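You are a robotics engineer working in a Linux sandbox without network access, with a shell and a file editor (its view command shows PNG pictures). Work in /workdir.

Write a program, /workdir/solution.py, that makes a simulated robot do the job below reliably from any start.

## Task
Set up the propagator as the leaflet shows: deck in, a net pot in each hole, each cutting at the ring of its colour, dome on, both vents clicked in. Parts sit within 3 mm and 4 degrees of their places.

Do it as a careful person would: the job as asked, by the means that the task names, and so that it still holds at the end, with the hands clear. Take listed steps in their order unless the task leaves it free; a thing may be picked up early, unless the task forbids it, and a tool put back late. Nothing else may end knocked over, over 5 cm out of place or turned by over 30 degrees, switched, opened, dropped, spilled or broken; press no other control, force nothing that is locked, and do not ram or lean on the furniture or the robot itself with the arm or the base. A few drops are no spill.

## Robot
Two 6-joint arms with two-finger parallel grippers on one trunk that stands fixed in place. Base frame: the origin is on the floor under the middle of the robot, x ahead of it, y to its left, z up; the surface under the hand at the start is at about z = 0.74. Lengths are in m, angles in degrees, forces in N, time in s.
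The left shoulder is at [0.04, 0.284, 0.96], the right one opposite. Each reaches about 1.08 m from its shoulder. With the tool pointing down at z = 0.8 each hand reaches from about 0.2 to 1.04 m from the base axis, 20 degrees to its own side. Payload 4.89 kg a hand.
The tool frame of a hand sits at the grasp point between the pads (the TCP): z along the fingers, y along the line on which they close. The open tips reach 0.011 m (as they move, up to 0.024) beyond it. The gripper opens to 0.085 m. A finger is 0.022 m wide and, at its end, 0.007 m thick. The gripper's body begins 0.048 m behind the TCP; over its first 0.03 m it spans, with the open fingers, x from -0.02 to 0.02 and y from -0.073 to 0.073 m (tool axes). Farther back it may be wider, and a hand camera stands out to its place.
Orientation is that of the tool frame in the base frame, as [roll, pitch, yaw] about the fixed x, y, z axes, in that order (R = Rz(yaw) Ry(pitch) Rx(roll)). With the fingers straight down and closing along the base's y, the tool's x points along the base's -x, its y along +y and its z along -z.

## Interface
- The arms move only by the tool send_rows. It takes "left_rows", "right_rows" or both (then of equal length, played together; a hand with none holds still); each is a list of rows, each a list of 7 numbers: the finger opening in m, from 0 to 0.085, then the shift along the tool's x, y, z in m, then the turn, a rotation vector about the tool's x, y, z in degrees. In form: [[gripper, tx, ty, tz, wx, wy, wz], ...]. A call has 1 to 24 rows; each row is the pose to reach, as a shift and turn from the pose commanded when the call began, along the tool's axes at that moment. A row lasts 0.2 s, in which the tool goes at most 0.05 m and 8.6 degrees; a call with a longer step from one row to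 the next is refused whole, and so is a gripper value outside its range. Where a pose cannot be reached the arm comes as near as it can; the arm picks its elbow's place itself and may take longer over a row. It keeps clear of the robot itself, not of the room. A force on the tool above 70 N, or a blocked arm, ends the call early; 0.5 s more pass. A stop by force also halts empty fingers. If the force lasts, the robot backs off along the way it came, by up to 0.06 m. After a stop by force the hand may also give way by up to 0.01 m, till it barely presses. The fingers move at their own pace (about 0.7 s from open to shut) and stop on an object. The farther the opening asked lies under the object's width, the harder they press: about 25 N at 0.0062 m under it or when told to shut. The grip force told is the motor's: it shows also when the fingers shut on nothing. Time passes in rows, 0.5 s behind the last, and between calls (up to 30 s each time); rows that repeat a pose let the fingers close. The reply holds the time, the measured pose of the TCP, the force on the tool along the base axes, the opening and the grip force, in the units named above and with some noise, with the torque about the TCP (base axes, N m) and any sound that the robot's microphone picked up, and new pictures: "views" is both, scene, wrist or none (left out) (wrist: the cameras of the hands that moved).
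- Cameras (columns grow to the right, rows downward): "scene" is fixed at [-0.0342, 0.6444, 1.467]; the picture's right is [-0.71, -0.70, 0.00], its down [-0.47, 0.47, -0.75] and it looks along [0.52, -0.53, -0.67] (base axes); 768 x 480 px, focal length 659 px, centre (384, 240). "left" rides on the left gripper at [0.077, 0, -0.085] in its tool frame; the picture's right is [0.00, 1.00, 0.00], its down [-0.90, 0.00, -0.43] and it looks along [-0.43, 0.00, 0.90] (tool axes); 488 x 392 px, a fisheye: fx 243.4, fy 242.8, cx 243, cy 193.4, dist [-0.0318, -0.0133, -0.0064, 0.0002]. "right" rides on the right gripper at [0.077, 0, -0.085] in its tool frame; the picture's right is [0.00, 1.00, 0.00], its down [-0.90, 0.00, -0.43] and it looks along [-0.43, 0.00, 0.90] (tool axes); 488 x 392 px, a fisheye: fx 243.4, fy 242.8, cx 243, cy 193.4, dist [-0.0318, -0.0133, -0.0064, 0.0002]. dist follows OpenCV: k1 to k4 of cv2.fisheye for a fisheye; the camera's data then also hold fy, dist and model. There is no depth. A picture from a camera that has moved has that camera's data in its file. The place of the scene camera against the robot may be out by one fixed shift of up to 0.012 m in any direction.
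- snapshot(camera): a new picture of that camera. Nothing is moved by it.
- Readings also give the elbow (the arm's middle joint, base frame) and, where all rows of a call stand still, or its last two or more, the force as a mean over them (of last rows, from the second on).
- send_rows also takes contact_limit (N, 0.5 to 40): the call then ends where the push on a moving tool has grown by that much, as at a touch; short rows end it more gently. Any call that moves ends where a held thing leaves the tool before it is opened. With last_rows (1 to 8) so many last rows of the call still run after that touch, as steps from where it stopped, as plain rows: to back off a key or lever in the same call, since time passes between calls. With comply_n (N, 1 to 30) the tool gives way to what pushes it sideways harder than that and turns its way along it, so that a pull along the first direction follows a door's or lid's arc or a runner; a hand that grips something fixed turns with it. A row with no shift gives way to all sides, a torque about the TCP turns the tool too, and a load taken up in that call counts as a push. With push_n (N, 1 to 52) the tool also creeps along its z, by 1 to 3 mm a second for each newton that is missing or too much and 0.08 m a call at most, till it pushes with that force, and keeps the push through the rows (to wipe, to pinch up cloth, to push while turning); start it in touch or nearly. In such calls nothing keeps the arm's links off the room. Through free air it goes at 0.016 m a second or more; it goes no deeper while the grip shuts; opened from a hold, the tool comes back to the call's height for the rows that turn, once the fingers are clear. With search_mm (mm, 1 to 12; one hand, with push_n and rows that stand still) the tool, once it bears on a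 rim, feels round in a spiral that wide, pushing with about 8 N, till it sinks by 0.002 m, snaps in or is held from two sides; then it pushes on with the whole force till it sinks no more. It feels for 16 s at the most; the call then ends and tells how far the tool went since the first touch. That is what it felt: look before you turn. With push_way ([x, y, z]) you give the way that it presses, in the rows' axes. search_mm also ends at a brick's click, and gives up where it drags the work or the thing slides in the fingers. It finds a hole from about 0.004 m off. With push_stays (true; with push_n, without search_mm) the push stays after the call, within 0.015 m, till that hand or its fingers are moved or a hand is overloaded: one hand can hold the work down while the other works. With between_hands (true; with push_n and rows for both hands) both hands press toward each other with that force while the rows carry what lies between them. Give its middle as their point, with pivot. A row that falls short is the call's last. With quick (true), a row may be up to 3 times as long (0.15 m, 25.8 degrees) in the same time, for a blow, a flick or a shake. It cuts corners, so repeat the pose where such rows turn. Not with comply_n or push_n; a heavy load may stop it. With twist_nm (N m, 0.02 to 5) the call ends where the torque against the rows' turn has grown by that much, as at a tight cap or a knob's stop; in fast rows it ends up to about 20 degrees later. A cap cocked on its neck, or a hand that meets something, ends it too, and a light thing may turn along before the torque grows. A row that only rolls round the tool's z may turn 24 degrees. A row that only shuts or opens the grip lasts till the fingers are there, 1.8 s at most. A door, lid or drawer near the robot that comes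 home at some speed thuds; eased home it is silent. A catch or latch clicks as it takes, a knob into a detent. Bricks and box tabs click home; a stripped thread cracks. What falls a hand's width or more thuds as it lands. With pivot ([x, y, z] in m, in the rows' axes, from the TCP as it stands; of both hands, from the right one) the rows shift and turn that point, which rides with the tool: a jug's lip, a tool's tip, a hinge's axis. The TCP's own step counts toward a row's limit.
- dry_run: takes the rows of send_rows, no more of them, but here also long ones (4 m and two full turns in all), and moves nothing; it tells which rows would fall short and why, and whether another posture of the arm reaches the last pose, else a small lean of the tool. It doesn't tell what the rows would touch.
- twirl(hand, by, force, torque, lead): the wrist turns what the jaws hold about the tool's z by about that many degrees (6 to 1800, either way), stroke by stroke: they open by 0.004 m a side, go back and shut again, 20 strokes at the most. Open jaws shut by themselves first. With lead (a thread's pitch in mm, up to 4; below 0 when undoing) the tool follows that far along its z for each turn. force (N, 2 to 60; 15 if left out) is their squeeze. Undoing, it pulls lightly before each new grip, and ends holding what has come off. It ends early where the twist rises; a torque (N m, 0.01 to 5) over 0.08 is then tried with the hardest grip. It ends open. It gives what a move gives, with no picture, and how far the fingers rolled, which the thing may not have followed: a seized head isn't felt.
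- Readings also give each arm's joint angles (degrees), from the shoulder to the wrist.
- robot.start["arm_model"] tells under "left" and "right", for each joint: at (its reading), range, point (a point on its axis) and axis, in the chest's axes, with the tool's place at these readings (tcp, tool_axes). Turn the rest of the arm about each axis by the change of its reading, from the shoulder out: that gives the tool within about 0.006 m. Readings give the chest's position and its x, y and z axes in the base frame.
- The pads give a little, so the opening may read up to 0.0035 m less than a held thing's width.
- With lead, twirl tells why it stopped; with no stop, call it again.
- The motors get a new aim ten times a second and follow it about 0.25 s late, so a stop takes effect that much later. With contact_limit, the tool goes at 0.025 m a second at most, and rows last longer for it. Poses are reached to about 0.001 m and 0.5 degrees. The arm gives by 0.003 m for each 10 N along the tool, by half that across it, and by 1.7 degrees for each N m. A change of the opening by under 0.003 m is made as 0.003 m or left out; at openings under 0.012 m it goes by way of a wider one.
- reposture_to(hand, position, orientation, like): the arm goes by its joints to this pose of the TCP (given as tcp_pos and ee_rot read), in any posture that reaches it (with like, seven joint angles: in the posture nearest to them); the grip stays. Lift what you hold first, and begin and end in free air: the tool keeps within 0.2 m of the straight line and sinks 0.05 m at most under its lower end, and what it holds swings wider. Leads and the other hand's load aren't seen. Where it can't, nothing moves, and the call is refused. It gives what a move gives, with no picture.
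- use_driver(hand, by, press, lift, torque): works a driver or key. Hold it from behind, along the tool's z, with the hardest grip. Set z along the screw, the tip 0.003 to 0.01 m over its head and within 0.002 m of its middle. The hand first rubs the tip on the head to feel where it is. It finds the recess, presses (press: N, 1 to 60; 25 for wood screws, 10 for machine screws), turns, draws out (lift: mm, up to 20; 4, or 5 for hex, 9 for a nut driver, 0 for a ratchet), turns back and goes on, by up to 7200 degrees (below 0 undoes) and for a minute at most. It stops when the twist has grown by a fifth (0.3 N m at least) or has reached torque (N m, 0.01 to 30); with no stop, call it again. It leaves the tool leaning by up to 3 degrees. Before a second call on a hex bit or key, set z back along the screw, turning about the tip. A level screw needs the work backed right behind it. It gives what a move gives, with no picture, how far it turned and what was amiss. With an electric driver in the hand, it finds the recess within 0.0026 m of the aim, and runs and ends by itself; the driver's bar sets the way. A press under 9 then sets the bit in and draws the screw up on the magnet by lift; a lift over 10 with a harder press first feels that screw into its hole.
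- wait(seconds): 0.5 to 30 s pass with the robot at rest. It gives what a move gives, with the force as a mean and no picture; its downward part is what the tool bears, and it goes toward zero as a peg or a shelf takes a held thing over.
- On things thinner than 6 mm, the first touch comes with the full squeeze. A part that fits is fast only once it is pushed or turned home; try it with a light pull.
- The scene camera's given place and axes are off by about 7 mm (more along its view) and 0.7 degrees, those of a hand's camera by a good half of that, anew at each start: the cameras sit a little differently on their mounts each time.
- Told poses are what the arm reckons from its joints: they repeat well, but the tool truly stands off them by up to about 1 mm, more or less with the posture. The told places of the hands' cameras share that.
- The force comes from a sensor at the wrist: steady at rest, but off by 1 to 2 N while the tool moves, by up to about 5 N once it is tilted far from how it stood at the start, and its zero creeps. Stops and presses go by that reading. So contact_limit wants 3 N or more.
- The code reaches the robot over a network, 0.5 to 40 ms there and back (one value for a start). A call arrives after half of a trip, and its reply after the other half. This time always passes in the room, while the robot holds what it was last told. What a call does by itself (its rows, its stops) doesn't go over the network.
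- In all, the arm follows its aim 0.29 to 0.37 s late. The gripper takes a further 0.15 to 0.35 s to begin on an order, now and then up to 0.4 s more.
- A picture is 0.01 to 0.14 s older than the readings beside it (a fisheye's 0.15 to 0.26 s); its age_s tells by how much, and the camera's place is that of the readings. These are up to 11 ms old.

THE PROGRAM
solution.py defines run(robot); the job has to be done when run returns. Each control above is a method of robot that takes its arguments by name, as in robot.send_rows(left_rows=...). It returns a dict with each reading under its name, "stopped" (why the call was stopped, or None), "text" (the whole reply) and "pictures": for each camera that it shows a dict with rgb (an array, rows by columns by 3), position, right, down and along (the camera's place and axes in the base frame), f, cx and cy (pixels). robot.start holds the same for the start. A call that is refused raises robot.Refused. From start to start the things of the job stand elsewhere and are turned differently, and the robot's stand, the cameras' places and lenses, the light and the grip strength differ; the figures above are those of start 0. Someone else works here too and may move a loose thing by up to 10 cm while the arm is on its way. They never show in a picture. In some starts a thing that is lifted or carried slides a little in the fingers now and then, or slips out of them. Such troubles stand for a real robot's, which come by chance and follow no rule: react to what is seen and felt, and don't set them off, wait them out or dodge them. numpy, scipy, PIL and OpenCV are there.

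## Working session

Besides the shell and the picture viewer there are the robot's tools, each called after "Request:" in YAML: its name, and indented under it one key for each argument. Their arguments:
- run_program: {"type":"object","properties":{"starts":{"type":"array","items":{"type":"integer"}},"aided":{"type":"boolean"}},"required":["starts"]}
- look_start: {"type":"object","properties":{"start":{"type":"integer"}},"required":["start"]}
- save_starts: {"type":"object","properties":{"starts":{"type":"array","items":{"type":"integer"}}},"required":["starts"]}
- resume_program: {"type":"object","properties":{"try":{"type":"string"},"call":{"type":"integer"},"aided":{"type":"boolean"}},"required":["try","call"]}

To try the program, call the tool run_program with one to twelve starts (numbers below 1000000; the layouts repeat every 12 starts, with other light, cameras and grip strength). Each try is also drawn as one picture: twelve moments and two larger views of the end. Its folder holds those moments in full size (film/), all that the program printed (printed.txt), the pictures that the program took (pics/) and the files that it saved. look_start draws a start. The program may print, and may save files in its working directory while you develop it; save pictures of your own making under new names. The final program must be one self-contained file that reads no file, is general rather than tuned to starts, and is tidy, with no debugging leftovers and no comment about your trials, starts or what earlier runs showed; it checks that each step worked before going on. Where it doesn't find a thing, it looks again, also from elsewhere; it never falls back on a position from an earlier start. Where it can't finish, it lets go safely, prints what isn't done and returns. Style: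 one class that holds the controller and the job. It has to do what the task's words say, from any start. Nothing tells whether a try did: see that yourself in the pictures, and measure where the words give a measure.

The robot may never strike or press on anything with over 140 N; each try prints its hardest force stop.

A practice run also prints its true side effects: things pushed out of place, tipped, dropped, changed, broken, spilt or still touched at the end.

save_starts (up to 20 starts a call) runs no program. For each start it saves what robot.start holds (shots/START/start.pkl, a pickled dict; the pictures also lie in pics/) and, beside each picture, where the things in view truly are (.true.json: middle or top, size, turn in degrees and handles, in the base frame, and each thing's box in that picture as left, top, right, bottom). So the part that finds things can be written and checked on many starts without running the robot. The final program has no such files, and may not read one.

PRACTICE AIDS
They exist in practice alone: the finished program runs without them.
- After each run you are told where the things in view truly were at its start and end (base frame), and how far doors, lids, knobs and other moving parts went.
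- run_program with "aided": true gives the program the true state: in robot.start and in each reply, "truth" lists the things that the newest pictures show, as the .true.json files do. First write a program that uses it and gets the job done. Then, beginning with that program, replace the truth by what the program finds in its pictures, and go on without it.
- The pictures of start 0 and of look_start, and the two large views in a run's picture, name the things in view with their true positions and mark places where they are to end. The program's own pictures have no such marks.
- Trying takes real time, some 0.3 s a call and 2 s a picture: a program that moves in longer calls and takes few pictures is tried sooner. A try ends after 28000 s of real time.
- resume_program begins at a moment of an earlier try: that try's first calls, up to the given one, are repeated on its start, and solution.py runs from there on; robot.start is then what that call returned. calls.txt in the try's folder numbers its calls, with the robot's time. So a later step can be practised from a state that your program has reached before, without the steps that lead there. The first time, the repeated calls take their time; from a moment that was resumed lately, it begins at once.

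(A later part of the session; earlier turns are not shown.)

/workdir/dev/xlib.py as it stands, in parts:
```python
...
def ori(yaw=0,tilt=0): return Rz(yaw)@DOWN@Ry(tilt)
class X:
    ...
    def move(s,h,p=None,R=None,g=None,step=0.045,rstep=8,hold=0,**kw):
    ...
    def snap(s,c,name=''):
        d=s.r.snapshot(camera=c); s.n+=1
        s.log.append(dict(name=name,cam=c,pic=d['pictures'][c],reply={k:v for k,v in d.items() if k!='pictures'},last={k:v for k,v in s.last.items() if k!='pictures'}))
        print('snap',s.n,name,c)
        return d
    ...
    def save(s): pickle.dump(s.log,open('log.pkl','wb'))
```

```bash
cd /workdir; cat > dev/vis.py <<'E'
import numpy as np, cv2, pickle
from scipy.spatial.transform import Rotation as Rot
from scipy.optimize import least_squares
class V:
    def __init__(s,pic,off=None):
        s.pic=pic; s.rgb=np.asarray(pic['rgb']); s.p0=np.array(pic['position'],float)
        A=np.array([pic['right'],pic['down'],pic['along']],float).T
        u,_,vt=np.linalg.svd(A); s.R0=u@vt
        s.fx=pic['f']; s.fy=pic.get('fy',s.fx); s.cx=pic['cx']; s.cy=pic['cy']; s.k=np.array(pic['dist']) if 'dist' in pic else None
        s.set(np.zeros(6) if off is None else off)
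    def set(s,off):
        s.p=s.p0+s.R0@off[:3]; s.R=s.R0@Rot.from_rotvec(off[3:6]).as_matrix()
        s.ex=np.zeros(4); s.ex[:len(off)-6]=off[6:]
    def proj(s,P):
        c=(np.asarray(P)-s.p)@s.R
        if s.k is None: return np.stack([s.cx+s.fx*c[...,0]/c[...,2],s.cy+s.fy*c[...,1]/c[...,2]],-1)
        r=np.hypot(c[...,0],c[...,1])+1e-12; t=np.arctan2(r,c[...,2]); t2=t*t
        d=t*(1+t2*(s.k[0]+s.ex[3]+t2*(s.k[1]+t2*(s.k[2]+t2*s.k[3]))))/r*(1+s.ex[0])
        return np.stack([s.cx+s.ex[1]+s.fx*d*c[...,0],s.cy+s.ex[2]+s.fy*d*c[...,1]],-1)
    def ray(s,uv):
        uv=np.asarray(uv,float); x=(uv[...,0]-s.cx-s.ex[1])/s.fx/(1+s.ex[0]); y=(uv[...,1]-s.cy-s.ex[2])/s.fy/(1+s.ex[0])
        if s.k is None: d=np.stack([x,y,np.ones_like(x)],-1); d/=np.linalg.norm(d,axis=-1,keepdims=True); return d@s.R.T
        td=np.hypot(x,y)+1e-12; t=td.copy()
        for _ in range(8):
            t2=t*t; t=td/(1+t2*(s.k[0]+s.ex[3]+t2*(s.k[1]+t2*(s.k[2]+t2*s.k[3]))))
        return np.stack([x/td*np.sin(t),y/td*np.sin(t),np.cos(t)],-1)@s.R.T
    def onz(s,uv,z):
        d=s.ray(uv); return s.p+d*((z-s.p[2])/d[...,2])[...,None]
    def plane(s,o,a,b,ha,hb,res):
        A,B=np.meshgrid(np.arange(-ha,ha+1e-9,res),np.arange(-hb,hb+1e-9,res))
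        uv=s.proj(np.array(o)+A[...,None]*np.array(a)+B[...,None]*np.array(b)).astype(np.float32)
        return cv2.remap(s.rgb,uv[...,0],uv[...,1],cv2.INTER_CUBIC)
def load(path): return pickle.load(open(path,'rb'))
def tri(vs,uvs):
    A=np.zeros((3,3));b=np.zeros(3)
    for v,uv in zip(vs,uvs):
        d=v.ray(np.array(uv,float)); M=np.eye(3)-np.outer(d,d); A+=M; b+=M@v.p
    return np.linalg.solve(A,b)
def calib(vs,n=6,verbose=True):
    sift=cv2.SIFT_create(contrastThreshold=0.015); F=[]
    for v in vs:
        g=cv2.cvtColor(v.rgb,cv2.COLOR_RGB2GRAY); m=np.zeros(g.shape,np.uint8); cv2.circle(m,(243,193),225,255,-1); m[228:]=0; m[228:335,175:312]=255
        g2=cv2.resize(g,None,fx=2,fy=2,interpolation=cv2.INTER_CUBIC); m2=cv2.resize(m,None,fx=2,fy=2)
        k,d=sift.detectAndCompute(g2,m2); F.append((np.array([(p.pt[0]-0.25,p.pt[1]-0.25) for p in k])/2-0.25,d))
    M=[]
    for i in range(len(vs)):
        for j in range(i):
            if np.linalg.norm(vs[i].p-vs[j].p)<0.03: continue
            ms=[a for a,b in cv2.BFMatcher().knnMatch(F[i][1],F[j][1],k=2) if a.distance<0.75*b.distance]
            if ms: M.append((i,j,F[i][0][[a.queryIdx for a in ms]],F[j][0][[a.trainIdx for a in ms]]))
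    def res(o):
        for v in vs: v.set(o)
        out=[]
        for i,j,a,b in M:
            da,db=vs[i].ray(a),vs[j].ray(b); t=vs[j].p-vs[i].p
            na,nb=np.cross(t,da),np.cross(t,db)
            out.append((na*db).sum(1)/np.sqrt((na**2).sum(1)+(nb**2).sum(1))*243)
        return np.concatenate(out)
    o=np.zeros(n)
    for fs in (3,1,0.4):
        r=least_squares(res,o,loss='cauchy',f_scale=fs,x_scale=np.array([1e-3]*3+[3e-3]*3+[3e-3,1,1,3e-3])[:n]); o=r.x
    e=res(o)
    if verbose: print(len(e),'inl',(abs(e)<1).sum(),'med',np.median(abs(e)).round(3),'t mm',(o[:3]*1e3).round(2),'r deg',np.degrees(o[3:6]).round(2),o[6:].round(4))
    return o
E
cat > dev/c1.py <<'E'
import sys; sys.path.insert(0,'dev')
from vis import *
L=load('runs/005_start0/log.pkl'); O={}
for h in('right','left'):
    vs=[V(l['pic']) for l in L if l['cam']==h]
    calib(vs[:len(vs)//2+1]);calib(vs[len(vs)//2-1:]); calib(vs,10); O[h]=calib(vs)
pickle.dump(O,open('dev/off0.pkl','wb'))
vs=[V(l['pic'],O[l['cam']]) for l in L]
ims=[vs[i].plane([0.595,-0.225,0.752],[0,-1,0],[-1,0,0],0.11,0.08,0.00025) for i in (0,2)]
cv2.imwrite('pics/a.png',np.hstack(ims)[...,::-1])
E
python3 dev/c1.py
```

```text
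Still running in the background as job /tmp/bash_jobs.1000/39c86cb3f421 (pid 1092).
```

View /workdir/pics/a.png

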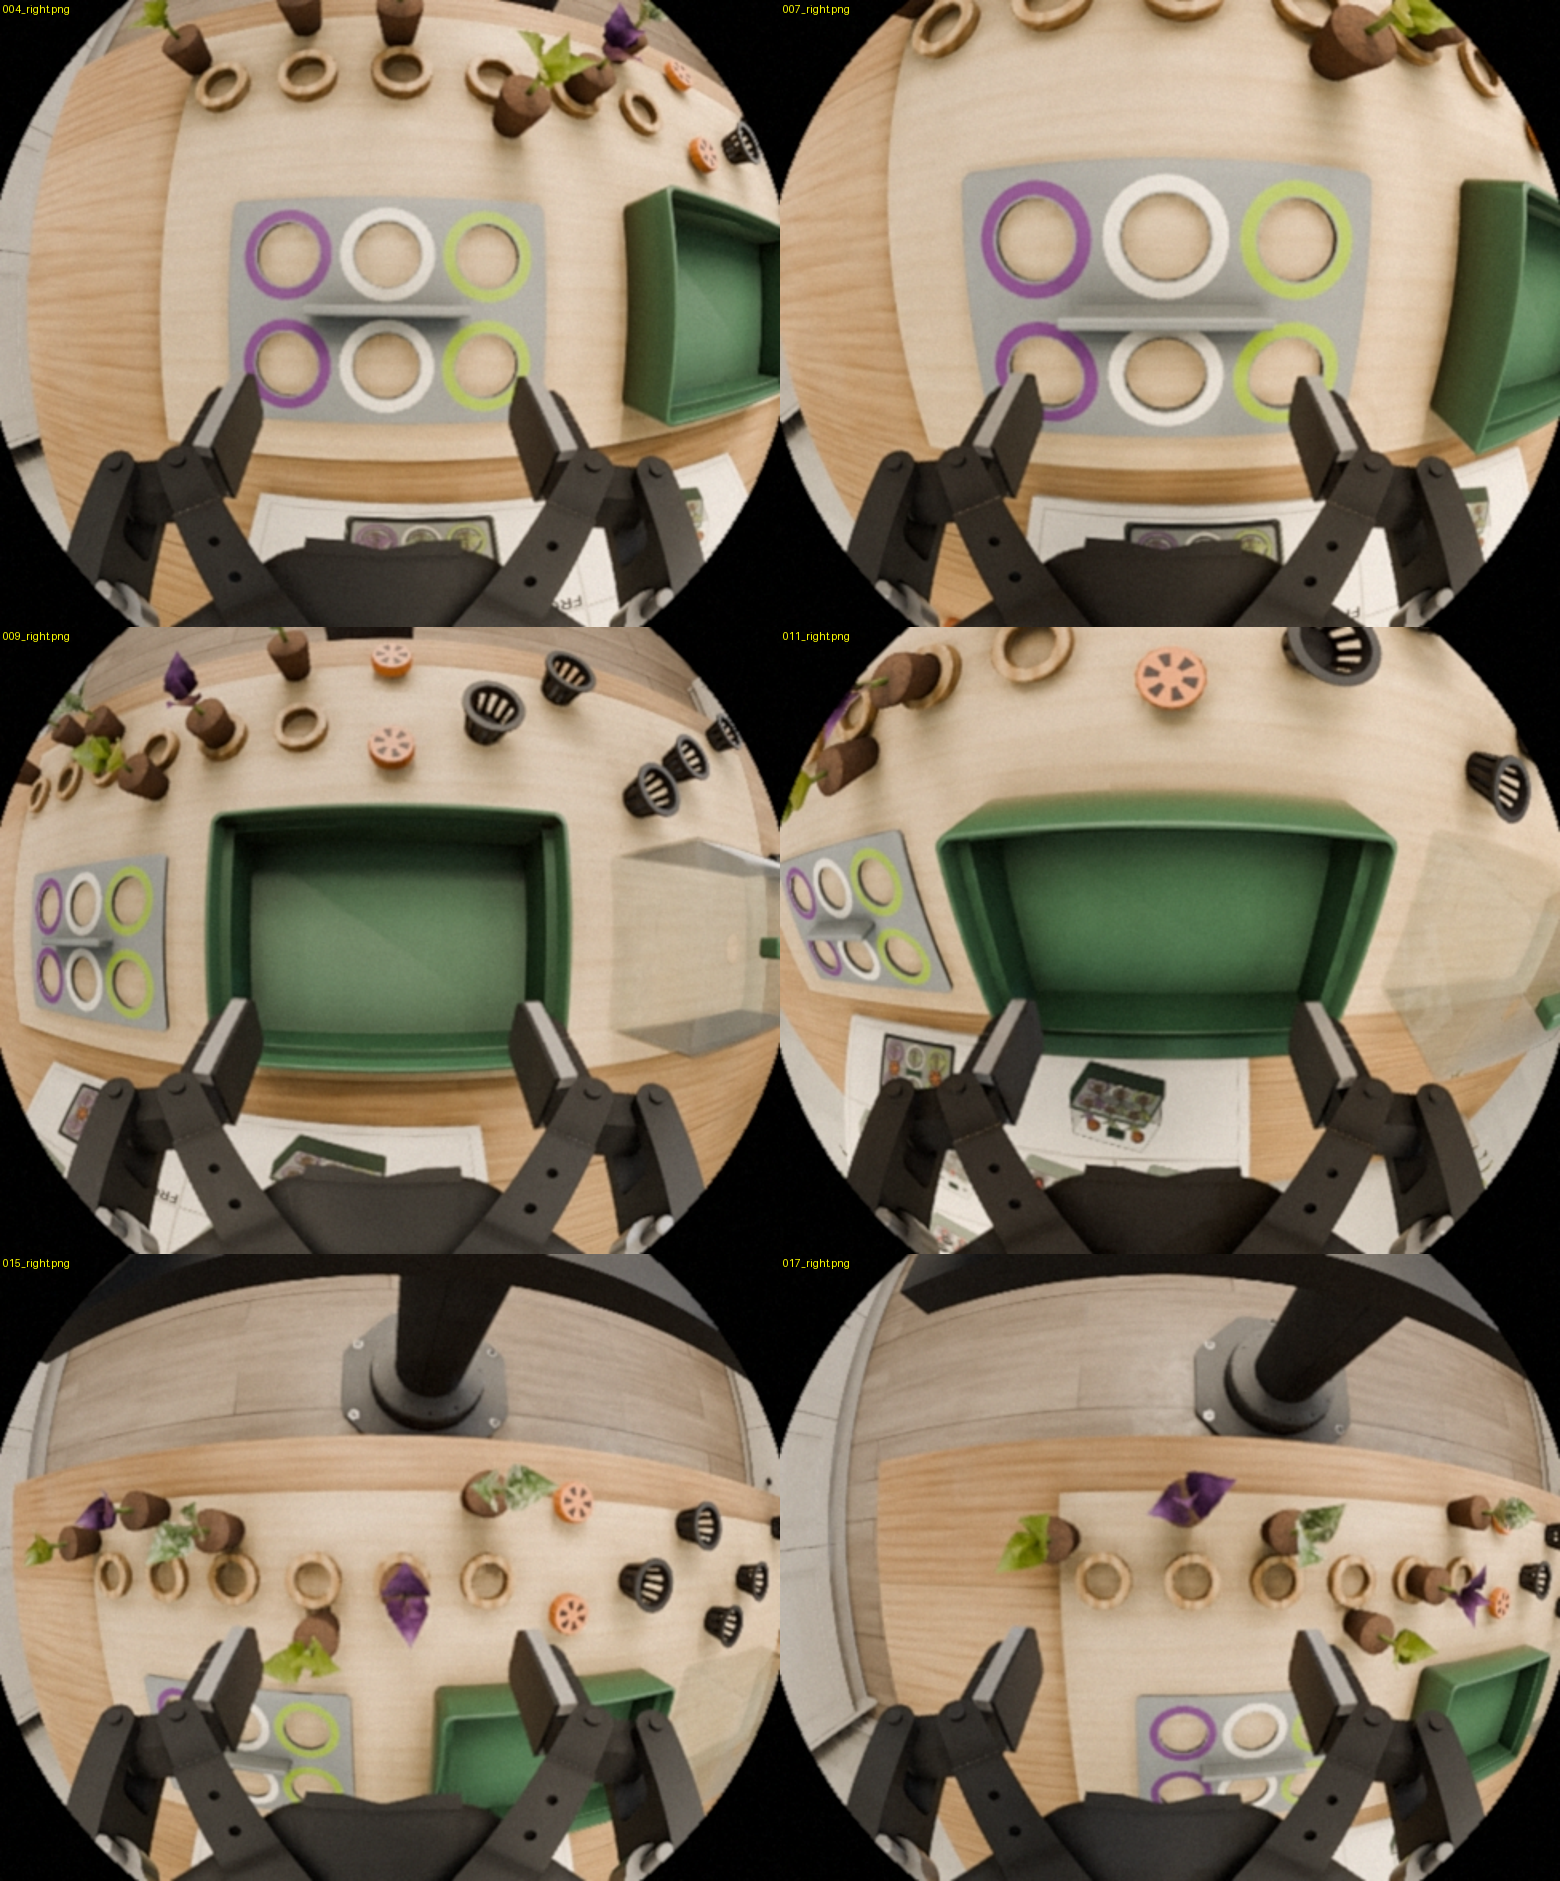

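```bash
cd /workdir; cat /tmp/bash_jobs.1000/39c86cb3f421/stdout; top -bn1 | head -12; kill -- -$(cat /tmp/bash_jobs.1000/39c86cb3f421/pid); cat > /tmp/t.py <<'E'
import sys,time; sys.path.insert(0,'dev')
from vis import *
L=load('runs/005_start0/log.pkl')
v=V(L[0]['pic']); g=cv2.cvtColor(v.rgb,cv2.COLOR_RGB2GRAY); g2=cv2.resize(g,None,fx=2,fy=2)
t=time.time(); k,d=cv2.SIFT_create(contrastThreshold=0.015).detectAndCompute(g2,None); print(len(k),time.time()-t)
t=time.time(); cv2.BFMatcher().knnMatch(d,d,k=2); print(time.time()-t, cv2.getNumThreads())
t=time.time(); A=np.random.rand(3000,10); [np.linalg.svd(A,full_matrices=False) for _ in range(10)]; print(time.time()-t)
E
timeout 100 python3 /tmp/t.py
```

```text
top - 06:25:22 up 27 min,  0 users,  load average: 1.91, 1.48, 0.80
Tasks: 83 total, 2 running, 81 sleep, 0 d-sleep, 0 stopped, 0 zombie
%Cpu(s):100.0 us,  0.0 sy,  0.0 ni,  0.0 id,  0.0 wa,  0.0 hi,  0.0 si,  0.0 st 
MiB Mem :   3984.7 total,   3555.7 free,    488.5 used,    127.7 buff/cache     
MiB Swap:      0.0 total,      0.0 free,      0.0 used.   3496.2 avail Mem 

  PID USER      PR  NI    VIRT    RES    SHR S  %CPU  %MEM     TIME+ COMMAND
 1096 agent     20   0  727444 291804  57780 R 198.7   7.2  15:31.22 python3.13
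  440 root      20   0   23916  18184   5556 S   4.8   0.4   0:03.72 python3.13
    1 root      10 -10   64640  12524   9888 S   0.0   0.3   0:05.31 process_a+
    2 root      20   0       0      0      0 S   0.0   0.0   0:00.00 kthreadd
    3 root      20   0       0      0      0 S   0.0   0.0   0:00.00 pool_work+
1163 0.21573281288146973
0.01050877571105957 2
0.016684770584106445
```

```bash
cd /workdir; python3 - <<'E'
s=open('dev/vis.py').read()
i=s.index("    def res(o):")
s=s[:i]+'''    I=np.concatenate([[i]*len(a) for i,j,a,b in M]); J=np.concatenate([[j]*len(a) for i,j,a,b in M])
    UA=np.concatenate([a for i,j,a,b in M]); UB=np.concatenate([b for i,j,a,b in M])
    def res(o):
        da=np.zeros((len(I),3)); db=da.copy()
        for k,v in enumerate(vs):
            v.set(o); da[I==k]=v.ray(UA[I==k]); db[J==k]=v.ray(UB[J==k])
        P=np.array([v.p for v in vs]); t=P[J]-P[I]
        na,nb=np.cross(t,da),np.cross(t,db)
        return (na*db).sum(1)/np.sqrt((na**2).sum(1)+(nb**2).sum(1))*243
    o=gn(res,np.zeros(n),np.array([1e-3]*3+[3e-3]*3+[3e-3,1,1,3e-3])[:n]*0.01,(4,3,2,1,1,0.5,0.5,.4,.4,.4))
    e=res(o)
    if verbose: print(len(e),'inl',(abs(e)<1).sum(),'med',np.median(abs(e)).round(3),'t mm',(o[:3]*1e3).round(2),'r deg',np.degrees(o[3:6]).round(2),o[6:].round(4),flush=True)
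    return o
def gn(res,o,h,scales):
    o=np.array(o,float)
    for c in scales:
        e=res(o); Jm=np.stack([(res(o+np.eye(len(o))[k]*h[k])-e) for k in range(len(o))],1)
        w=1/(1+(e/c)**2)**2
        H=Jm.T@(Jm*w[:,None]); o=o-np.linalg.solve(H+1e-9*np.eye(len(o))*np.trace(H)/len(o),Jm.T@(w*e))*h
    return o
'''
open('dev/vis.py','w').write(s)
E
export OMP_NUM_THREADS=1 OPENBLAS_NUM_THREADS=1; rm pics/a.png; time timeout 300 python3 dev/c1.py
```

```text
2706 inl 1391 med 0.92 t mm [ 1.39 -0.23 -4.48] r deg [ 0.13 -0.04 -0.38] []
1578 inl 582 med 3.904 t mm [ 1.42 -0.26 -5.19] r deg [ 0.1  -0.04 -0.32] []
5759 inl 2331 med 3.05 t mm [ 1.23  0.01 -3.89] r deg [-0.04  0.14 -0.33] [-1.500e-03  5.804e-01  8.090e-01  1.000e-04]
5759 inl 2327 med 3.043 t mm [ 1.26 -0.32 -4.52] r deg [ 0.1  -0.02 -0.33] []
1879 inl 663 med 6.381 t mm [-0.11  0.13 -0.92] r deg [-0.03  0.37  0.02] []
1188 inl 245 med 16.783 t mm [-0.48  0.77  0.31] r deg [ 0.11  0.43 -0.01] []
3893 inl 863 med 16.081 t mm [-0.12  0.9   0.05] r deg [-0.19  0.52  0.03] [ 0.0019  0.5198  1.0384 -0.0012]
3893 inl 864 med 16.057 t mm [-0.07  0.81  0.34] r deg [0.07 0.38 0.01] []
real	0m21.572s
user	0m31.785s
sys	0m1.118s
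```

View /workdir/pics/a.png

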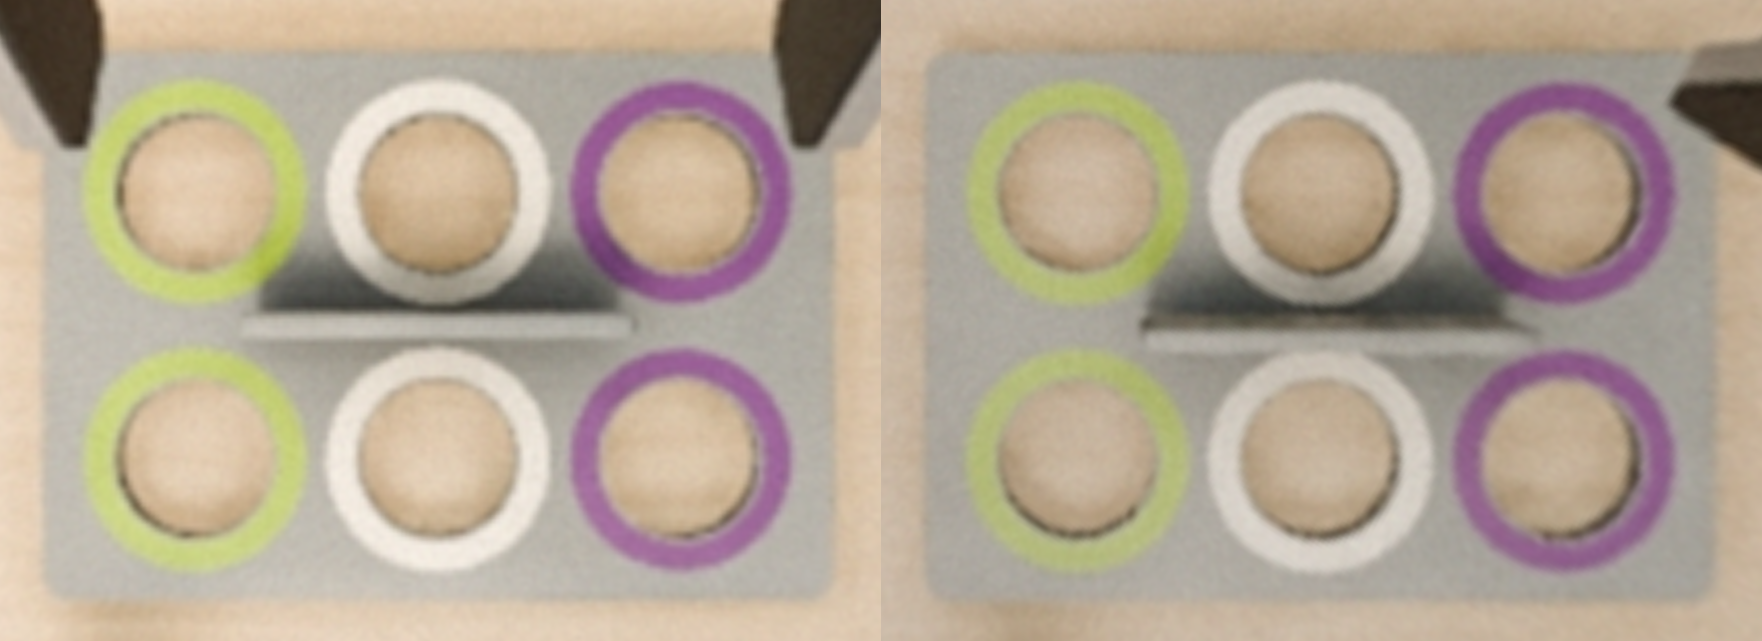

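```bash
cd /workdir; cat >> dev/vis.py <<'E'
def hits(v,P,T,reach,minmag=6):
    if not hasattr(v,'img'): v.img=cv2.GaussianBlur(v.rgb.astype(np.float32),(0,0),0.6)
    uv=v.proj(P); t=v.proj(P+T*1e-4)-uv; t/=np.linalg.norm(t,axis=1,keepdims=True); n=np.stack([-t[:,1],t[:,0]],1)
    s=np.arange(-reach-1,reach+1.01,0.25)
    pr=0
    for a in(-1,0,1):
        q=(uv[:,None]+a*t[:,None]+n[:,None]*s[None,:,None]).astype(np.float32)
        pr=pr+cv2.remap(v.img,q[...,0],q[...,1],cv2.INTER_CUBIC)/3
    g=np.linalg.norm(pr[:,6:]-pr[:,:-6],axis=2); s=s[3:-3]
    k=np.clip(g.argmax(1),1,len(s)-2); i=np.arange(len(k))
    a,b,c=g[i,k-1],g[i,k],g[i,k+1]; d=s[k]+0.25*np.clip(0.5*(a-c)/(a-2*b+c-1e-9),-1,1)
    ok=(b>minmag)&(k>1)&(k<len(s)-2)&(np.hypot(uv[:,0]-243,uv[:,1]-193)<232)&(uv[:,1]>4)&((uv[:,1]<228)|((uv[:,1]<335)&(uv[:,0]>170)&(uv[:,0]<312)))
    return uv+n*d[:,None],n,ok
def efit(vs,model,o,h,reaches=(5,3,2,1.5,1.5),minmag=6):
    """model(o)->(P,T) or per view via model(o,v); may set view offsets"""
    for r in reaches:
        H=[hits(v,*model(o,v),r,minmag) for v in vs]
        def res(o): return np.concatenate([((v.proj(model(o,v)[0])-u)*n).sum(1)[ok] for v,(u,n,ok) in zip(vs,H)])
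        o=gn(res,o,h,(r*0.6,r*0.3))
    e=res(o); per=[np.median(abs(((v.proj(model(o,v)[0])-u)*n).sum(1)[ok])).round(2) for v,(u,n,ok) in zip(vs,H) if ok.any()]
    return o,e,per
def circ(c,r,n=36):
    a=np.arange(n)*2*np.pi/n; return np.array(c)+r*np.stack([np.cos(a),np.sin(a),0*a],1),np.stack([-np.sin(a),np.cos(a),0*a],1)
def rect(ha,hb,z,n=20,m=0.008):
    P=[];T=[]
    for s in(-1,1):
        for u in np.linspace(-ha+m,ha-m,n): P.append([u,s*hb,z]);T.append([-s,0,0])
        for u in np.linspace(-hb+m,hb-m,n): P.append([s*ha,u,z]);T.append([0,s,0])
    return np.array(P,float),np.array(T,float)
def Rz(a): return Rot.from_euler('z',a).as_matrix()
def draw(v,P,scale=3,half=None,col=(255,0,0)):
    uv=v.proj(P); c=uv.mean(0); half=half or int(abs(uv-c).max()*1.25)
    M=np.array([[scale,0,scale*(half-c[0])],[0,scale,scale*(half-c[1])]])
    im=cv2.warpAffine(v.rgb,M,(int(2*half*scale),)*2,flags=cv2.INTER_CUBIC)
    for u in uv@M[:,:2].T+M[:,2]: cv2.circle(im,(int(u[0]*16),int(u[1]*16)),12,col,-1,cv2.LINE_AA,4)
    return im
E
cat > dev/c2.py <<'E'
import sys; sys.path.insert(0,'dev')
from vis import *
np.set_printoptions(suppress=True,precision=4,linewidth=150)
L=load('runs/005_start0/log.pkl'); O=pickle.load(open('dev/off0.pkl','rb'))
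vs=[V(l['pic']) for l in L if l['cam']=='right' and l['name']=='deck']
def model(o,v):
    v.set(o[7:]); C=[circ([a*o[4],b*o[5],0],o[6]) for a in(-1,0,1) for b in(-1,1)]
    R=Rz(o[3]); return np.vstack([c[0] for c in C])@R.T+o[:3],np.vstack([c[1] for c in C])@R.T
for n in (6,10):
    o=np.r_[0.595,-0.225,0.753,-np.pi/2,0.06,0.033,0.0275,O['right'],np.zeros(n-6)]
    h=np.r_[[1e-5]*3,1e-4,[1e-5]*6,[5e-5]*3,[1e-4,0.01,0.01,1e-4][:n-6]]
    o,e,per=efit(vs,model,o,h); print(o[:7],np.degrees(o[3]),o[7:10]*1e3,np.degrees(o[10:13]),o[13:],len(e),np.median(abs(e)),per)
    if n==6: O['right']=o[7:]; o6=o
pickle.dump(O,open('dev/off0b.pkl','wb'))
for v in vs: v.set(O['right'])
def m2(o,v):
    P,T=rect(o[4],o[5],0); R=Rz(o[3]); return P@R.T+o[:3],T@R.T
o,e,per=efit(vs,m2,np.r_[o6[:4],0.098,0.068],np.array([1e-5]*3+[1e-4,1e-5,1e-5]),(2,1.5,1.5)); print('outline',o,per)
vs=[V(l['pic'],O[l['cam']]) for l in L if l['name']=='base']
ims=[vs[i].plane([0.59,0.04,0.806],[0,-1,0],[-1,0,0],0.11,0.08,0.0003) for i in (0,1,5,7)]
cv2.imwrite('pics/a.png',np.vstack([np.hstack(ims[:2]),np.hstack(ims[2:])])[...,::-1])
E
export OMP_NUM_THREADS=1 OPENBLAS_NUM_THREADS=1; rm pics/a.png; time timeout 300 python3 dev/c2.py
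```

```text
[ 0.5937 -0.2242  0.7552 -1.5719  0.0599  0.033   0.0273] -90.06340762724113 [ 1.2399 -0.7117 -4.4187] [-0.0158  0.0169 -0.318 ] [] 1882 0.19488879779965 [np.float64(0.21), np.float64(0.18), np.float64(0.19), np.float64(0.2), np.float64(0.21), np.float64(0.17), np.float64(0.21), np.float64(0.19), np.float64(0.2)]
[ 0.5937 -0.2242  0.7552 -1.5751  0.0599  0.0329  0.0273] -90.24616244125977 [ 1.1604 -0.8314 -0.9988] [ 0.2645  0.3507 -0.1349] [-0.0046  1.3069 -1.2731 -0.0696] 1882 0.14845862455908657 [np.float64(0.14), np.float64(0.14), np.float64(0.16), np.float64(0.16), np.float64(0.15), np.float64(0.15), np.float64(0.13), np.float64(0.14), np.float64(0.17)]
outline [ 0.5938 -0.2243  0.7543 -1.572   0.0982  0.0683] [np.float64(0.22), np.float64(0.16), np.float64(0.19), np.float64(0.25), np.float64(0.17), np.float64(0.27), np.float64(0.13), np.float64(0.35), np.float64(0.2)]
real	0m1.501s
user	0m1.392s
sys	0m0.111s
```

View /workdir/pics/a.png

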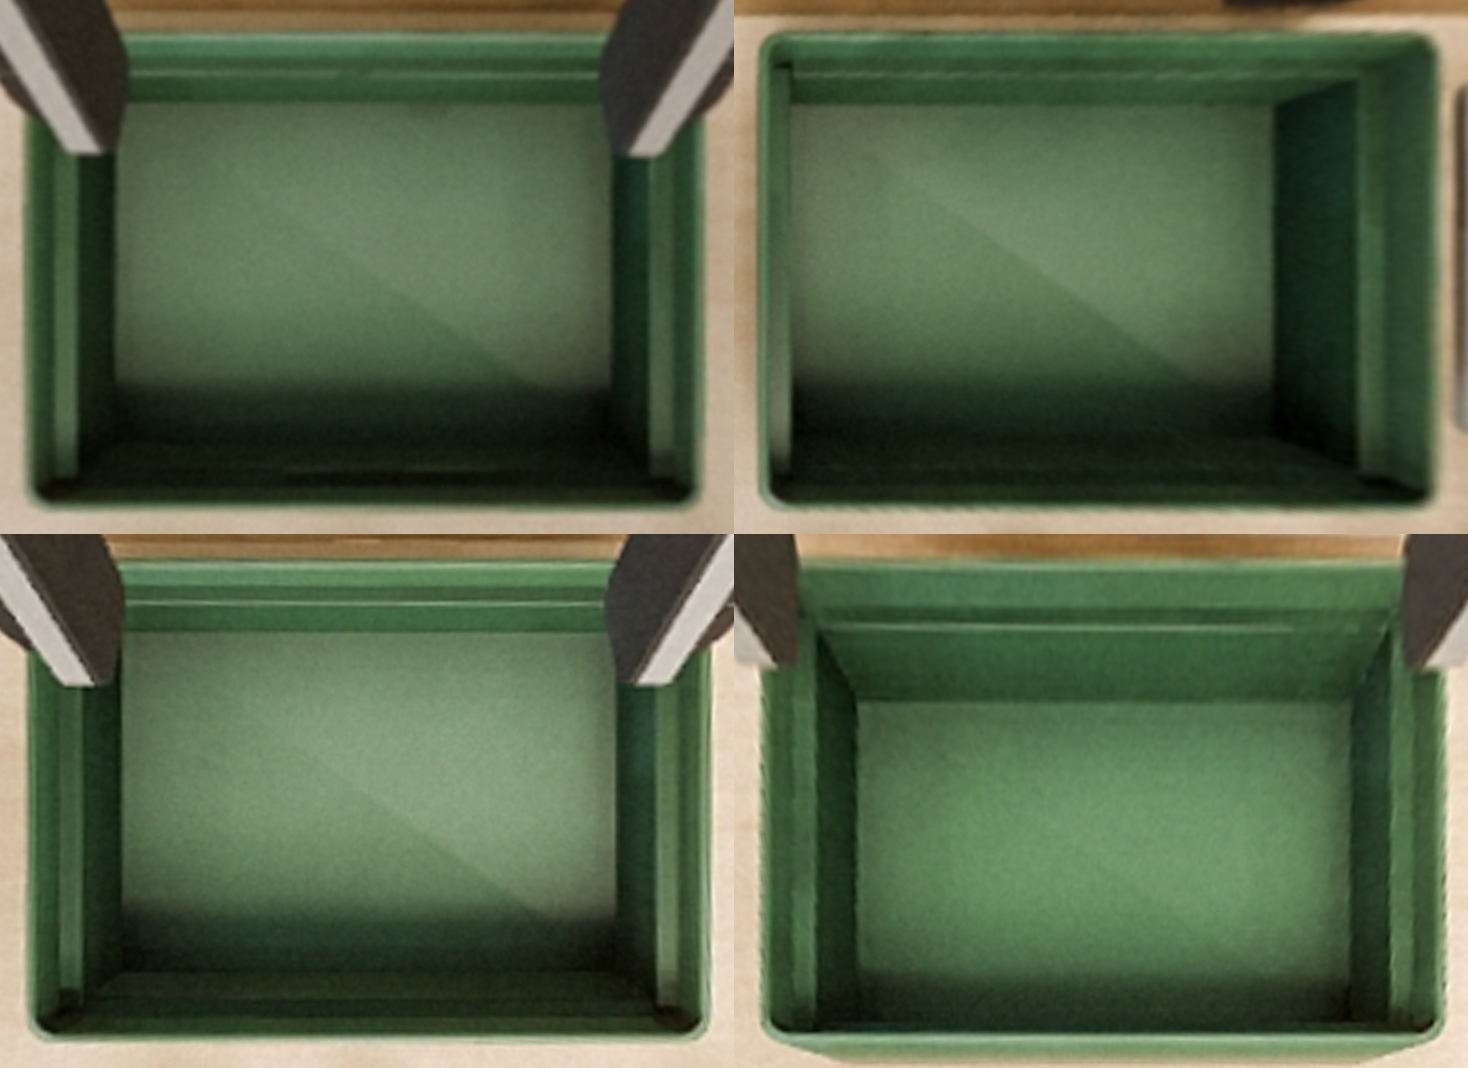

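```bash
cd /workdir; cat >> dev/xlib.py <<'E'
    def grip(s,h,g):
        return s.move(h,g=g)
    def down(s,h,z,lim=5,step=0.004):
        p=s.cmd[h][0].copy(); p[2]=z; return s.move(h,p,step=step,contact_limit=lim)
    def up(s,h,z,**k):
        p=s.cmd[h][0].copy(); p[2]=z; return s.move(h,p,**k)
    def truth(s,name,c='scene'):
        d=s.r.snapshot(camera=c)
        T=[t for t in d['truth'] if name in t['name']]
        for t in T: print('   truth',t['name'],t['centre'],t['yaw'],t['tilt'],t['foot_top_z'])
        return T
    def lk(s,h,t,d,yaw,tilt,name=''):
        R=ori(yaw,tilt); along=R@np.array([-0.43,0,0.903]); c=np.array(t)-along*d
        p=c-R@np.array([0.077,0,-0.085])
        s.move(h,p,R,hold=2); return s.snap(h,name)
E
cat > dev/e3.py <<'E'
def run(robot):
    x=X(robot); r='right'; l='left'
    x.move(l,[0.5,0.45,1.1])
    x.move(r,[0.594,-0.2242,0.86],ori(90),g=0.04,hold=1); x.snap(r,'predeck')
    x.down(r,0.782); x.grip(r,0.0); x.snap(r,'deckgrip')
    x.up(r,0.86,hold=2); x.snap(r,'deckheld')
    x.move(r,[0.589,0.0405,0.87],hold=2); x.snap(r,'overbase')
    x.up(r,0.845,hold=1); x.snap(r,'overbase')
    d=x.down(r,0.80); print(d['text']); x.grip(r,0.03); x.up(r,0.9,hold=2); x.snap(r,'deckin'); x.truth('deck')
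    x.move(r,[0.6,-0.225,0.85],ori(0))
    for g in (0.085,0.06,0.044,0.03,0.0):
        x.up(r,0.785,g=g,hold=3); x.down(r,0.75,4,0.002); print('touch',g); robot.wait(seconds=0.5)
    x.up(r,0.9,g=0.06)
    # pot
    x.move(l,[0.384,0.18,0.86],ori(0),g=0.06,hold=2); x.snap(l,'prepot')
    x.down(l,0.803); x.grip(l,0.038); x.snap(l,'potgrip')
    x.up(l,0.9,hold=1); x.snap(l,'potheld')
    x.move(l,[0.5,0.05,0.98],ori(0),hold=1)
    x.move(r,[0.5,-0.2,1.0],ori(90,0),g=0.085)
    x.lk(r,[0.5,0.05,0.945],0.2,90,-55,'potside'); x.truth('pot')
    x.move(r,[0.5,-0.2,1.0],ori(90,0))
    x.move(l,[0.557,0.04,0.87],ori(0),hold=2); x.snap(l,'overhole')
    d=x.down(l,0.80); x.snap(l,'potdown'); x.grip(l,0.052); x.up(l,0.9,hold=2); x.snap(l,'potin'); x.truth('pot')
    x.move(l,[0.5,0.3,1.0],g=0.085)
    # cutting
    x.move(r,[0.435,-0.089,0.95],ori(0),g=0.06,hold=2); x.snap(r,'precut')
    x.up(r,0.88,hold=1); x.snap(r,'precut')
    x.down(r,0.795,3); x.snap(r,'cutdown'); x.truth('purple')
    x.save()
E
cat dev/xlib.py dev/e3.py > solution.py
```

```text
(no output)
```

Request:
run_program:
  starts: [0]
  aided: true

```text
start 0: the program ran to its end; ended at 90 s after 63 calls; force stops 0; side effects: pr cutting4 is still touched; picture: runs/006_start0/film.png
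truly, at the start (base frame, m): green propagator base middle [0.59, 0.04, 0.777], turned -90.0 degrees; grey cell deck middle [0.595, -0.225, 0.762], turned -90.0 degrees; black net pot middle [0.507, 0.5, 0.758], turned -10.0 degrees; lime cutting middle [0.47, -0.146, 0.801], turned 83.0 degrees; black net pot middle [0.372, 0.397, 0.768], turned 83.0 degrees; lime cutting middle [0.404, -0.374, 0.801], turned -53.0 degrees; black net pot middle [0.435, 0.299, 0.768], turned -90.0 degrees; marbled cutting middle [0.374, -0.035, 0.801], turned -93.0 degrees; black net pot middle [0.479, 0.241, 0.768], turned -88.0 degrees; marbled cutting middle [0.398, -0.219, 0.801], turned 133.0 degrees; black net pot middle [0.384, 0.18, 0.768], turned 91.0 degrees; purple cutting middle [0.435, -0.089, 0.801], turned 0.0 degrees; black net pot middle [0.435, 0.11, 0.768], turned -90.0 degrees; purple cutting middle [0.381, -0.288, 0.801], turned -73.0 degrees; clear propagator dome middle [0.595, 0.305, 0.809], turned -90.0 degrees; orange air vent middle [0.46, 0.042, 0.758], turned -90.0 degrees
truly, at the end (base frame, m): green propagator base middle [0.59, 0.04, 0.777], turned -90.0 degrees; grey cell deck middle [0.59, 0.04, 0.804], turned -90.0 degrees; black net pot middle [0.507, 0.5, 0.758], turned -10.0 degrees; lime cutting middle [0.47, -0.146, 0.801], turned 83.0 degrees; black net pot middle [0.372, 0.397, 0.768], turned 83.0 degrees; lime cutting middle [0.404, -0.374, 0.801], turned -53.0 degrees; black net pot middle [0.435, 0.299, 0.768], turned -90.0 degrees; marbled cutting middle [0.374, -0.035, 0.801], turned -93.0 degrees; black net pot middle [0.479, 0.241, 0.768], turned -88.0 degrees; marbled cutting middle [0.398, -0.219, 0.801], turned 133.0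 degrees; black net pot middle [0.557, 0.041, 0.779], turned 92.0 degrees; purple cutting middle [0.435, -0.089, 0.801], turned 0.0 degrees; black net pot middle [0.435, 0.11, 0.768], turned -90.0 degrees; purple cutting middle [0.381, -0.288, 0.801], turned -73.0 degrees; clear propagator dome middle [0.595, 0.305, 0.809], turned -90.0 degrees; orange air vent middle [0.46, 0.042, 0.758], turned -90.0 degrees
    -0.0341  0.993 ] err [ 0.  -0.6  0.5] [ 0.04  0.1  -0.12] F [2.1, 0.2, -0.3] w 0.0848 0.0
snap 10 potside right
   truth black net pot [0.507, 0.5, 0.758] -10.0 80 [0.725, 0.79]
   truth black net pot [0.372, 0.397, 0.768] 83.0 0 [0.749, 0.788]
   truth black net pot [0.435, 0.299, 0.768] -90.0 0 [0.749, 0.788]
   truth black net pot [0.479, 0.241, 0.768] -88.0 0 [0.749, 0.788]
   truth black net pot [0.5, 0.05, 0.944] 91.0 0 [0.925, 0.964]
   truth black net pot [0.435, 0.11, 0.768] -90.0 0 [0.749, 0.788]
right t 70.5 at [ 0.5003 -0.2003  1.0002] err [ 0.3 -0.3  0.2] [ 0.1 -0.3  0.1] F [0.1, 0.3, -0.3] w 0.0848 0.1
left t 72.1 at [0.5563 0.04   0.8693] err [-0.7  0.  -0.7] [ 0.  -0.1 -0. ] F [-0.2, 0.7, 1.1] w 0.0429 14.9
snap 11 overhole left
STOPPED stopped in row 15 (left hand): the force on the tool changed by as much as was asked; the commanded pose now lies on the row's line, as far along as the tool got
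left t 75.7 at [0.5568 0.0398 0.8189] err [-0.2 -0.2 18.9] [ 0.  -0.1 -0. ] F [0.3, -0.1, 1.5] w 0.0429 15.2
snap 12 potdown left
left t 77.0 at [0.5562 0.0406 0.8188] err [-0.6  0.8 -0.1] [0. 0. 0.] F [0.2, -0.3, 0.6] w 0.0521 0.1
left t 78.5 at [0.5565 0.04   0.8996] err [-0.3  0.2 -0.4] [0. 0. 0.] F [0.0, 0.4, -0.3] w 0.0521 0.1
snap 13 potin left
   truth black net pot [0.507, 0.5, 0.758] -10.0 80 [0.725, 0.79]
   truth black net pot [0.372, 0.397, 0.768] 83.0 0 [0.749, 0.788]
   truth black net pot [0.435, 0.299, 0.768] -90.0 0 [0.749, 0.788]
   truth black net pot [0.479, 0.241, 0.768] -88.0 0 [0.749, 0.788]
   truth black net pot [0.557, 0.041, 0.779] 92.0 0 [0.76, 0.799]
   truth black net pot [0.435, 0.11, 0.768] -90.0 0 [0.749, 0.788]
left t 80.6 at [0.4997 0.3003 1.    ] err [-0.3  0.3  0. ] [ 0.2 -0.1  0. ] F [0.0, -0.1, 0.3] w 0.0848 0.0
right t 84.1 at [ 0.4357 -0.0892  0.9502] err [ 0.7 -0.2  0.2] [-0.2 -0.1  0.2] F [-0.3, -0.2, 0.2] w 0.0601 0.1
snap 14 precut right
right t 85.3 at [ 0.4357 -0.0891  0.8803] err [ 0.7 -0.1  0.3] [-0.2 -0.1  0.2] F [0.0, 0.4, 0.7] w 0.0601 0.0
snap 15 precut right
STOPPED stopped in row 20 (right hand): the force on the tool changed by as much as was asked; the commanded pose now lies on the row's line, as far along as the tool got
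right t 90.3 at [ 0.4361 -0.0889  0.805 ] err [ 1.1  0.1 10. ] [-0.2 -0.1  0.2] F [0.1, 0.4, 1.8] w 0.0601 0.1
snap 16 cutdown right
   truth purple cutting [0.435, -0.089, 0.801] 0.0 0 [0.749, 0.853]
   truth purple cutting [0.381, -0.288, 0.801] -73.0 0 [0.749, 0.853]
```

```bash
cd /workdir; head -75 runs/006_start0/printed.txt | grep -v "^left_\|elbow\|chest\|joint" | cut -c1-170; cat > dev/lm.py <<'E'
import sys,pickle,numpy as np,cv2
L=pickle.load(open(sys.argv[1]+'/log.pkl','rb')); cols=int(sys.argv[2]); sc=float(sys.argv[3]); x0,y0,x1,y1=map(int,sys.argv[4].split(','))
ims=[]
for i in sys.argv[5:]:
    l=L[int(i)-1]; im=cv2.resize(np.ascontiguousarray(l['pic']['rgb'][y0:y1,x0:x1,::-1]),None,fx=sc,fy=sc,interpolation=cv2.INTER_CUBIC)
    cv2.putText(im,f"{i} {l['name']}",(4,14),0,0.5,(0,255,255),1); ims.append(im)
while len(ims)%cols: ims.append(ims[0]*0)
cv2.imwrite('pics/a.png',np.vstack([np.hstack(ims[i:i+cols]) for i in range(0,len(ims),cols)]))
E
python3 dev/lm.py runs/006_start0 4 1.0 54,20,434,370 1 3 5 6 7 8 10 11 12 13 15 16
```

```text
left t 1.9 at [0.4992 0.4502 1.1009] err [-0.8  0.2  0.9] [0.1 0.  0. ] F [0.3, 0.2, 0.2] w 0.0851 0.1
right t 5.1 at [ 0.5937 -0.2235  0.86  ] err [-0.3  0.7  0. ] [-0.1  0.1  0.2] F [0.3, 1.0, 0.6] w 0.0409 0.0
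snap 1 predeck right
right t 9.8 at [ 0.5944 -0.2238  0.7823] err [0.4 0.4 0.3] [-0.1  0.1  0.2] F [0.2, 0.6, 0.3] w 0.0409 0.1
right t 11.2 at [ 0.5944 -0.2238  0.7823] err [0.4 0.4 0.3] [-0.1  0.1  0.2] F [0.4, 0.0, 0.7] w 0.0059 23.7
snap 2 deckgrip right
right t 12.7 at [ 0.5934 -0.224   0.8593] err [-0.6  0.2 -0.7] [-0.1  0.1  0.2] F [0.0, 0.6, -1.3] w 0.0059 24.3
snap 3 deckheld right
right t 15.0 at [0.5888 0.0411 0.8702] err [-0.2  0.6  0.2] [-0.1 -0.   0.2] F [0.3, 0.0, -0.8] w 0.0059 24.1
snap 4 overbase right
right t 16.1 at [0.5885 0.0411 0.8447] err [-0.5  0.6 -0.3] [-0.1  0.1  0.2] F [0.2, 0.2, -0.7] w 0.0059 24.3
snap 5 overbase right
STOPPED stopped in row 8 (right hand): the force on the tool changed by as much as was asked; the commanded pose now lies on the row's line, as far along as the tool got
right t 18.3 at [0.5893 0.0412 0.8247] err [ 0.3  0.7 24.7] [-0.  -0.   0.2] F [0.1, 0.5, 0.2] w 0.0059 23.9
time_s: 18.3
right_tcp_pos: [0.5893, 0.0412, 0.8247]
right_ee_rot: [180.0, 0.0, -90.2]
right_wrist_force: [0.1, 0.5, 0.2]
right_torque: [0.0, -0.02, 0.04]
right_gripper_width: 0.0059
right_finger_force: 23.9
stopped in row 8 (right hand): the force on the tool changed by as much as was asked; the commanded pose now lies on the row's line, as far along as the tool got
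right t 19.5 at [0.5893 0.0412 0.8246] err [ 0.   0.  -0.1] [0. 0. 0.] F [0.2, 0.1, 0.2] w 0.03 0.1
right t 20.9 at [0.5886 0.041  0.8997] err [-0.7 -0.2 -0.3] [0. 0. 0.] F [0.2, 0.4, -0.2] w 0.03 0.2
snap 6 deckin right
   truth grey cell deck [0.59, 0.04, 0.804] -90.0 0 [0.791, 0.818]
right t 24.1 at [ 0.6004 -0.2255  0.8499] err [ 0.4 -0.5 -0.1] [-0.3  0.1 -0.1] F [0.5, -0.1, 0.0] w 0.03 0.1
right t 25.7 at [ 0.6008 -0.2255  0.785 ] err [ 0.8 -0.5  0. ] [ 0.2 -0.1 -0.2] F [0.3, 0.6, 0.3] w 0.0848 0.0
STOPPED stopped in row 15 (right hand): the force on the tool changed by as much as was asked; the commanded pose now lies on the row's line, as far along as the tool got
right t 29.3 at [ 0.6005 -0.2253  0.7603] err [ 0.5 -0.3 10.3] [ 0.1 -0.  -0.2] F [0.2, -0.1, 1.2] w 0.0851 0.8
touch 0.085
right t 31.8 at [ 0.6002 -0.2253  0.7849] err [-0.3  0.  -0.1] [-0.  -0.1  0. ] F [0.2, 0.3, 0.2] w 0.0601 0.1
STOPPED stopped in row 11 (right hand): the force on the tool changed by as much as was asked; the commanded pose now lies on the row's line, as far along as the tool got
right t 34.5 at [ 0.6007 -0.2252  0.7684] err [ 0.2  0.1 18.4] [0. 0. 0.] F [0.2, 0.3, 0.8] w 0.0601 0.1
touch 0.06
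right t 37.0 at [ 0.6003 -0.2254  0.785 ] err [-0.4 -0.2  0. ] [-0.  -0.1  0. ] F [0.8, -0.1, -0.2] w 0.0439 0.1
STOPPED stopped in row 9 (right hand): the force on the tool changed by as much as was asked; the commanded pose now lies on the row's line, as far along as the tool got
right t 39.4 at [ 0.6005 -0.2253  0.7713] err [-0.2 -0.1 21.3] [0. 0. 0.] F [0.3, 0.3, 0.9] w 0.0439 0.1
touch 0.044
right t 41.8 at [ 0.6005 -0.2252  0.7851] err [0.  0.1 0.1] [-0.  -0.1  0. ] F [-0.2, 0.3, -0.2] w 0.03 0.1
STOPPED stopped in row 8 (right hand): the force on the tool changed by as much as was asked; the commanded pose now lies on the row's line, as far along as the tool got
right t 44.0 at [ 0.6008 -0.2254  0.773 ] err [ 0.3 -0.1 23. ] [0. 0. 0.] F [-0.2, 0.3, 0.6] w 0.03 0.0
touch 0.03
right t 46.5 at [ 0.6002 -0.2255  0.7846] err [-0.6 -0.1 -0.4] [-0.  -0.1  0. ] F [0.0, 0.4, 0.4] w 0.0 19.7
STOPPED stopped in row 8 (right hand): the force on the tool changed by as much as was asked; the commanded pose now lies on the row's line, as far along as the tool got
right t 48.7 at [ 0.6003 -0.2255  0.7733] err [-0.5 -0.1 23.3] [0. 0. 0.] F [0.4, 0.6, 1.0] w 0.0 14.9
touch 0.0
right t 51.0 at [ 0.6003 -0.2259  0.9   ] err [ 0.  -0.4  0. ] [-0.1  0.1 -0. ] F [0.6, -0.1, 0.0] w 0.0601 0.0
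left t 53.9 at [0.3831 0.1796 0.8601] err [-0.9 -0.4  0.1] [ 0.  -0.1 -0. ] F [0.1, 1.1, 1.3] w 0.0604 0.1
snap 7 prepot left
left t 57.6 at [0.3834 0.18   0.803 ] err [-0.6  0.   0. ] [ 0.  -0.1 -0. ] F [-0.3, -0.2, 0.6] w 0.0604 0.1
left t 59.5 at [0.3833 0.18   0.8034] err [-0.7  0.   0.4] [ 0.  -0.1 -0. ] F [0.1, -0.1, 0.3] w 0.0429 15.4
snap 8 potgrip left
left t 61.0 at [0.3834 0.18   0.9001] err [-0.6  0.   0.1] [ 0.  -0.1 -0. ] F [0.1, 0.0, -0.2] w 0.0429 14.4
snap 9 potheld left
left t 62.8 at [0.4998 0.0496 0.9796] err [-0.2 -0.4 -0.4] [ 0.  -0.1 -0. ] F [-0.3, 0.3, 0.8] w 0.0429 14.7
right t 65.9 at [ 0.5005 -0.2004  1.0001] err [ 0.5 -0.4  0.1] [ 0.2 -0.2  0. ] F [0.7, 0.9, -0.1] w 0.0848 0.1
right t 68.3 at [ 0.5    -0.0341  0.993 ] err [ 0.  -0.6  0.5] [ 0.04  0.1  -0.12] F [2.1, 0.2, -0.3] w 0.0848 0.0
snap 10 potside right
   truth black net pot [0.507, 0.5, 0.758] -10.0 80 [0.725, 0.79]
   truth black net pot [0.372, 0.397, 0.768] 83.0 0 [0.749, 0.788]
   truth black net pot [0.435, 0.299, 0.768] -90.0 0 [0.749, 0.788]
```

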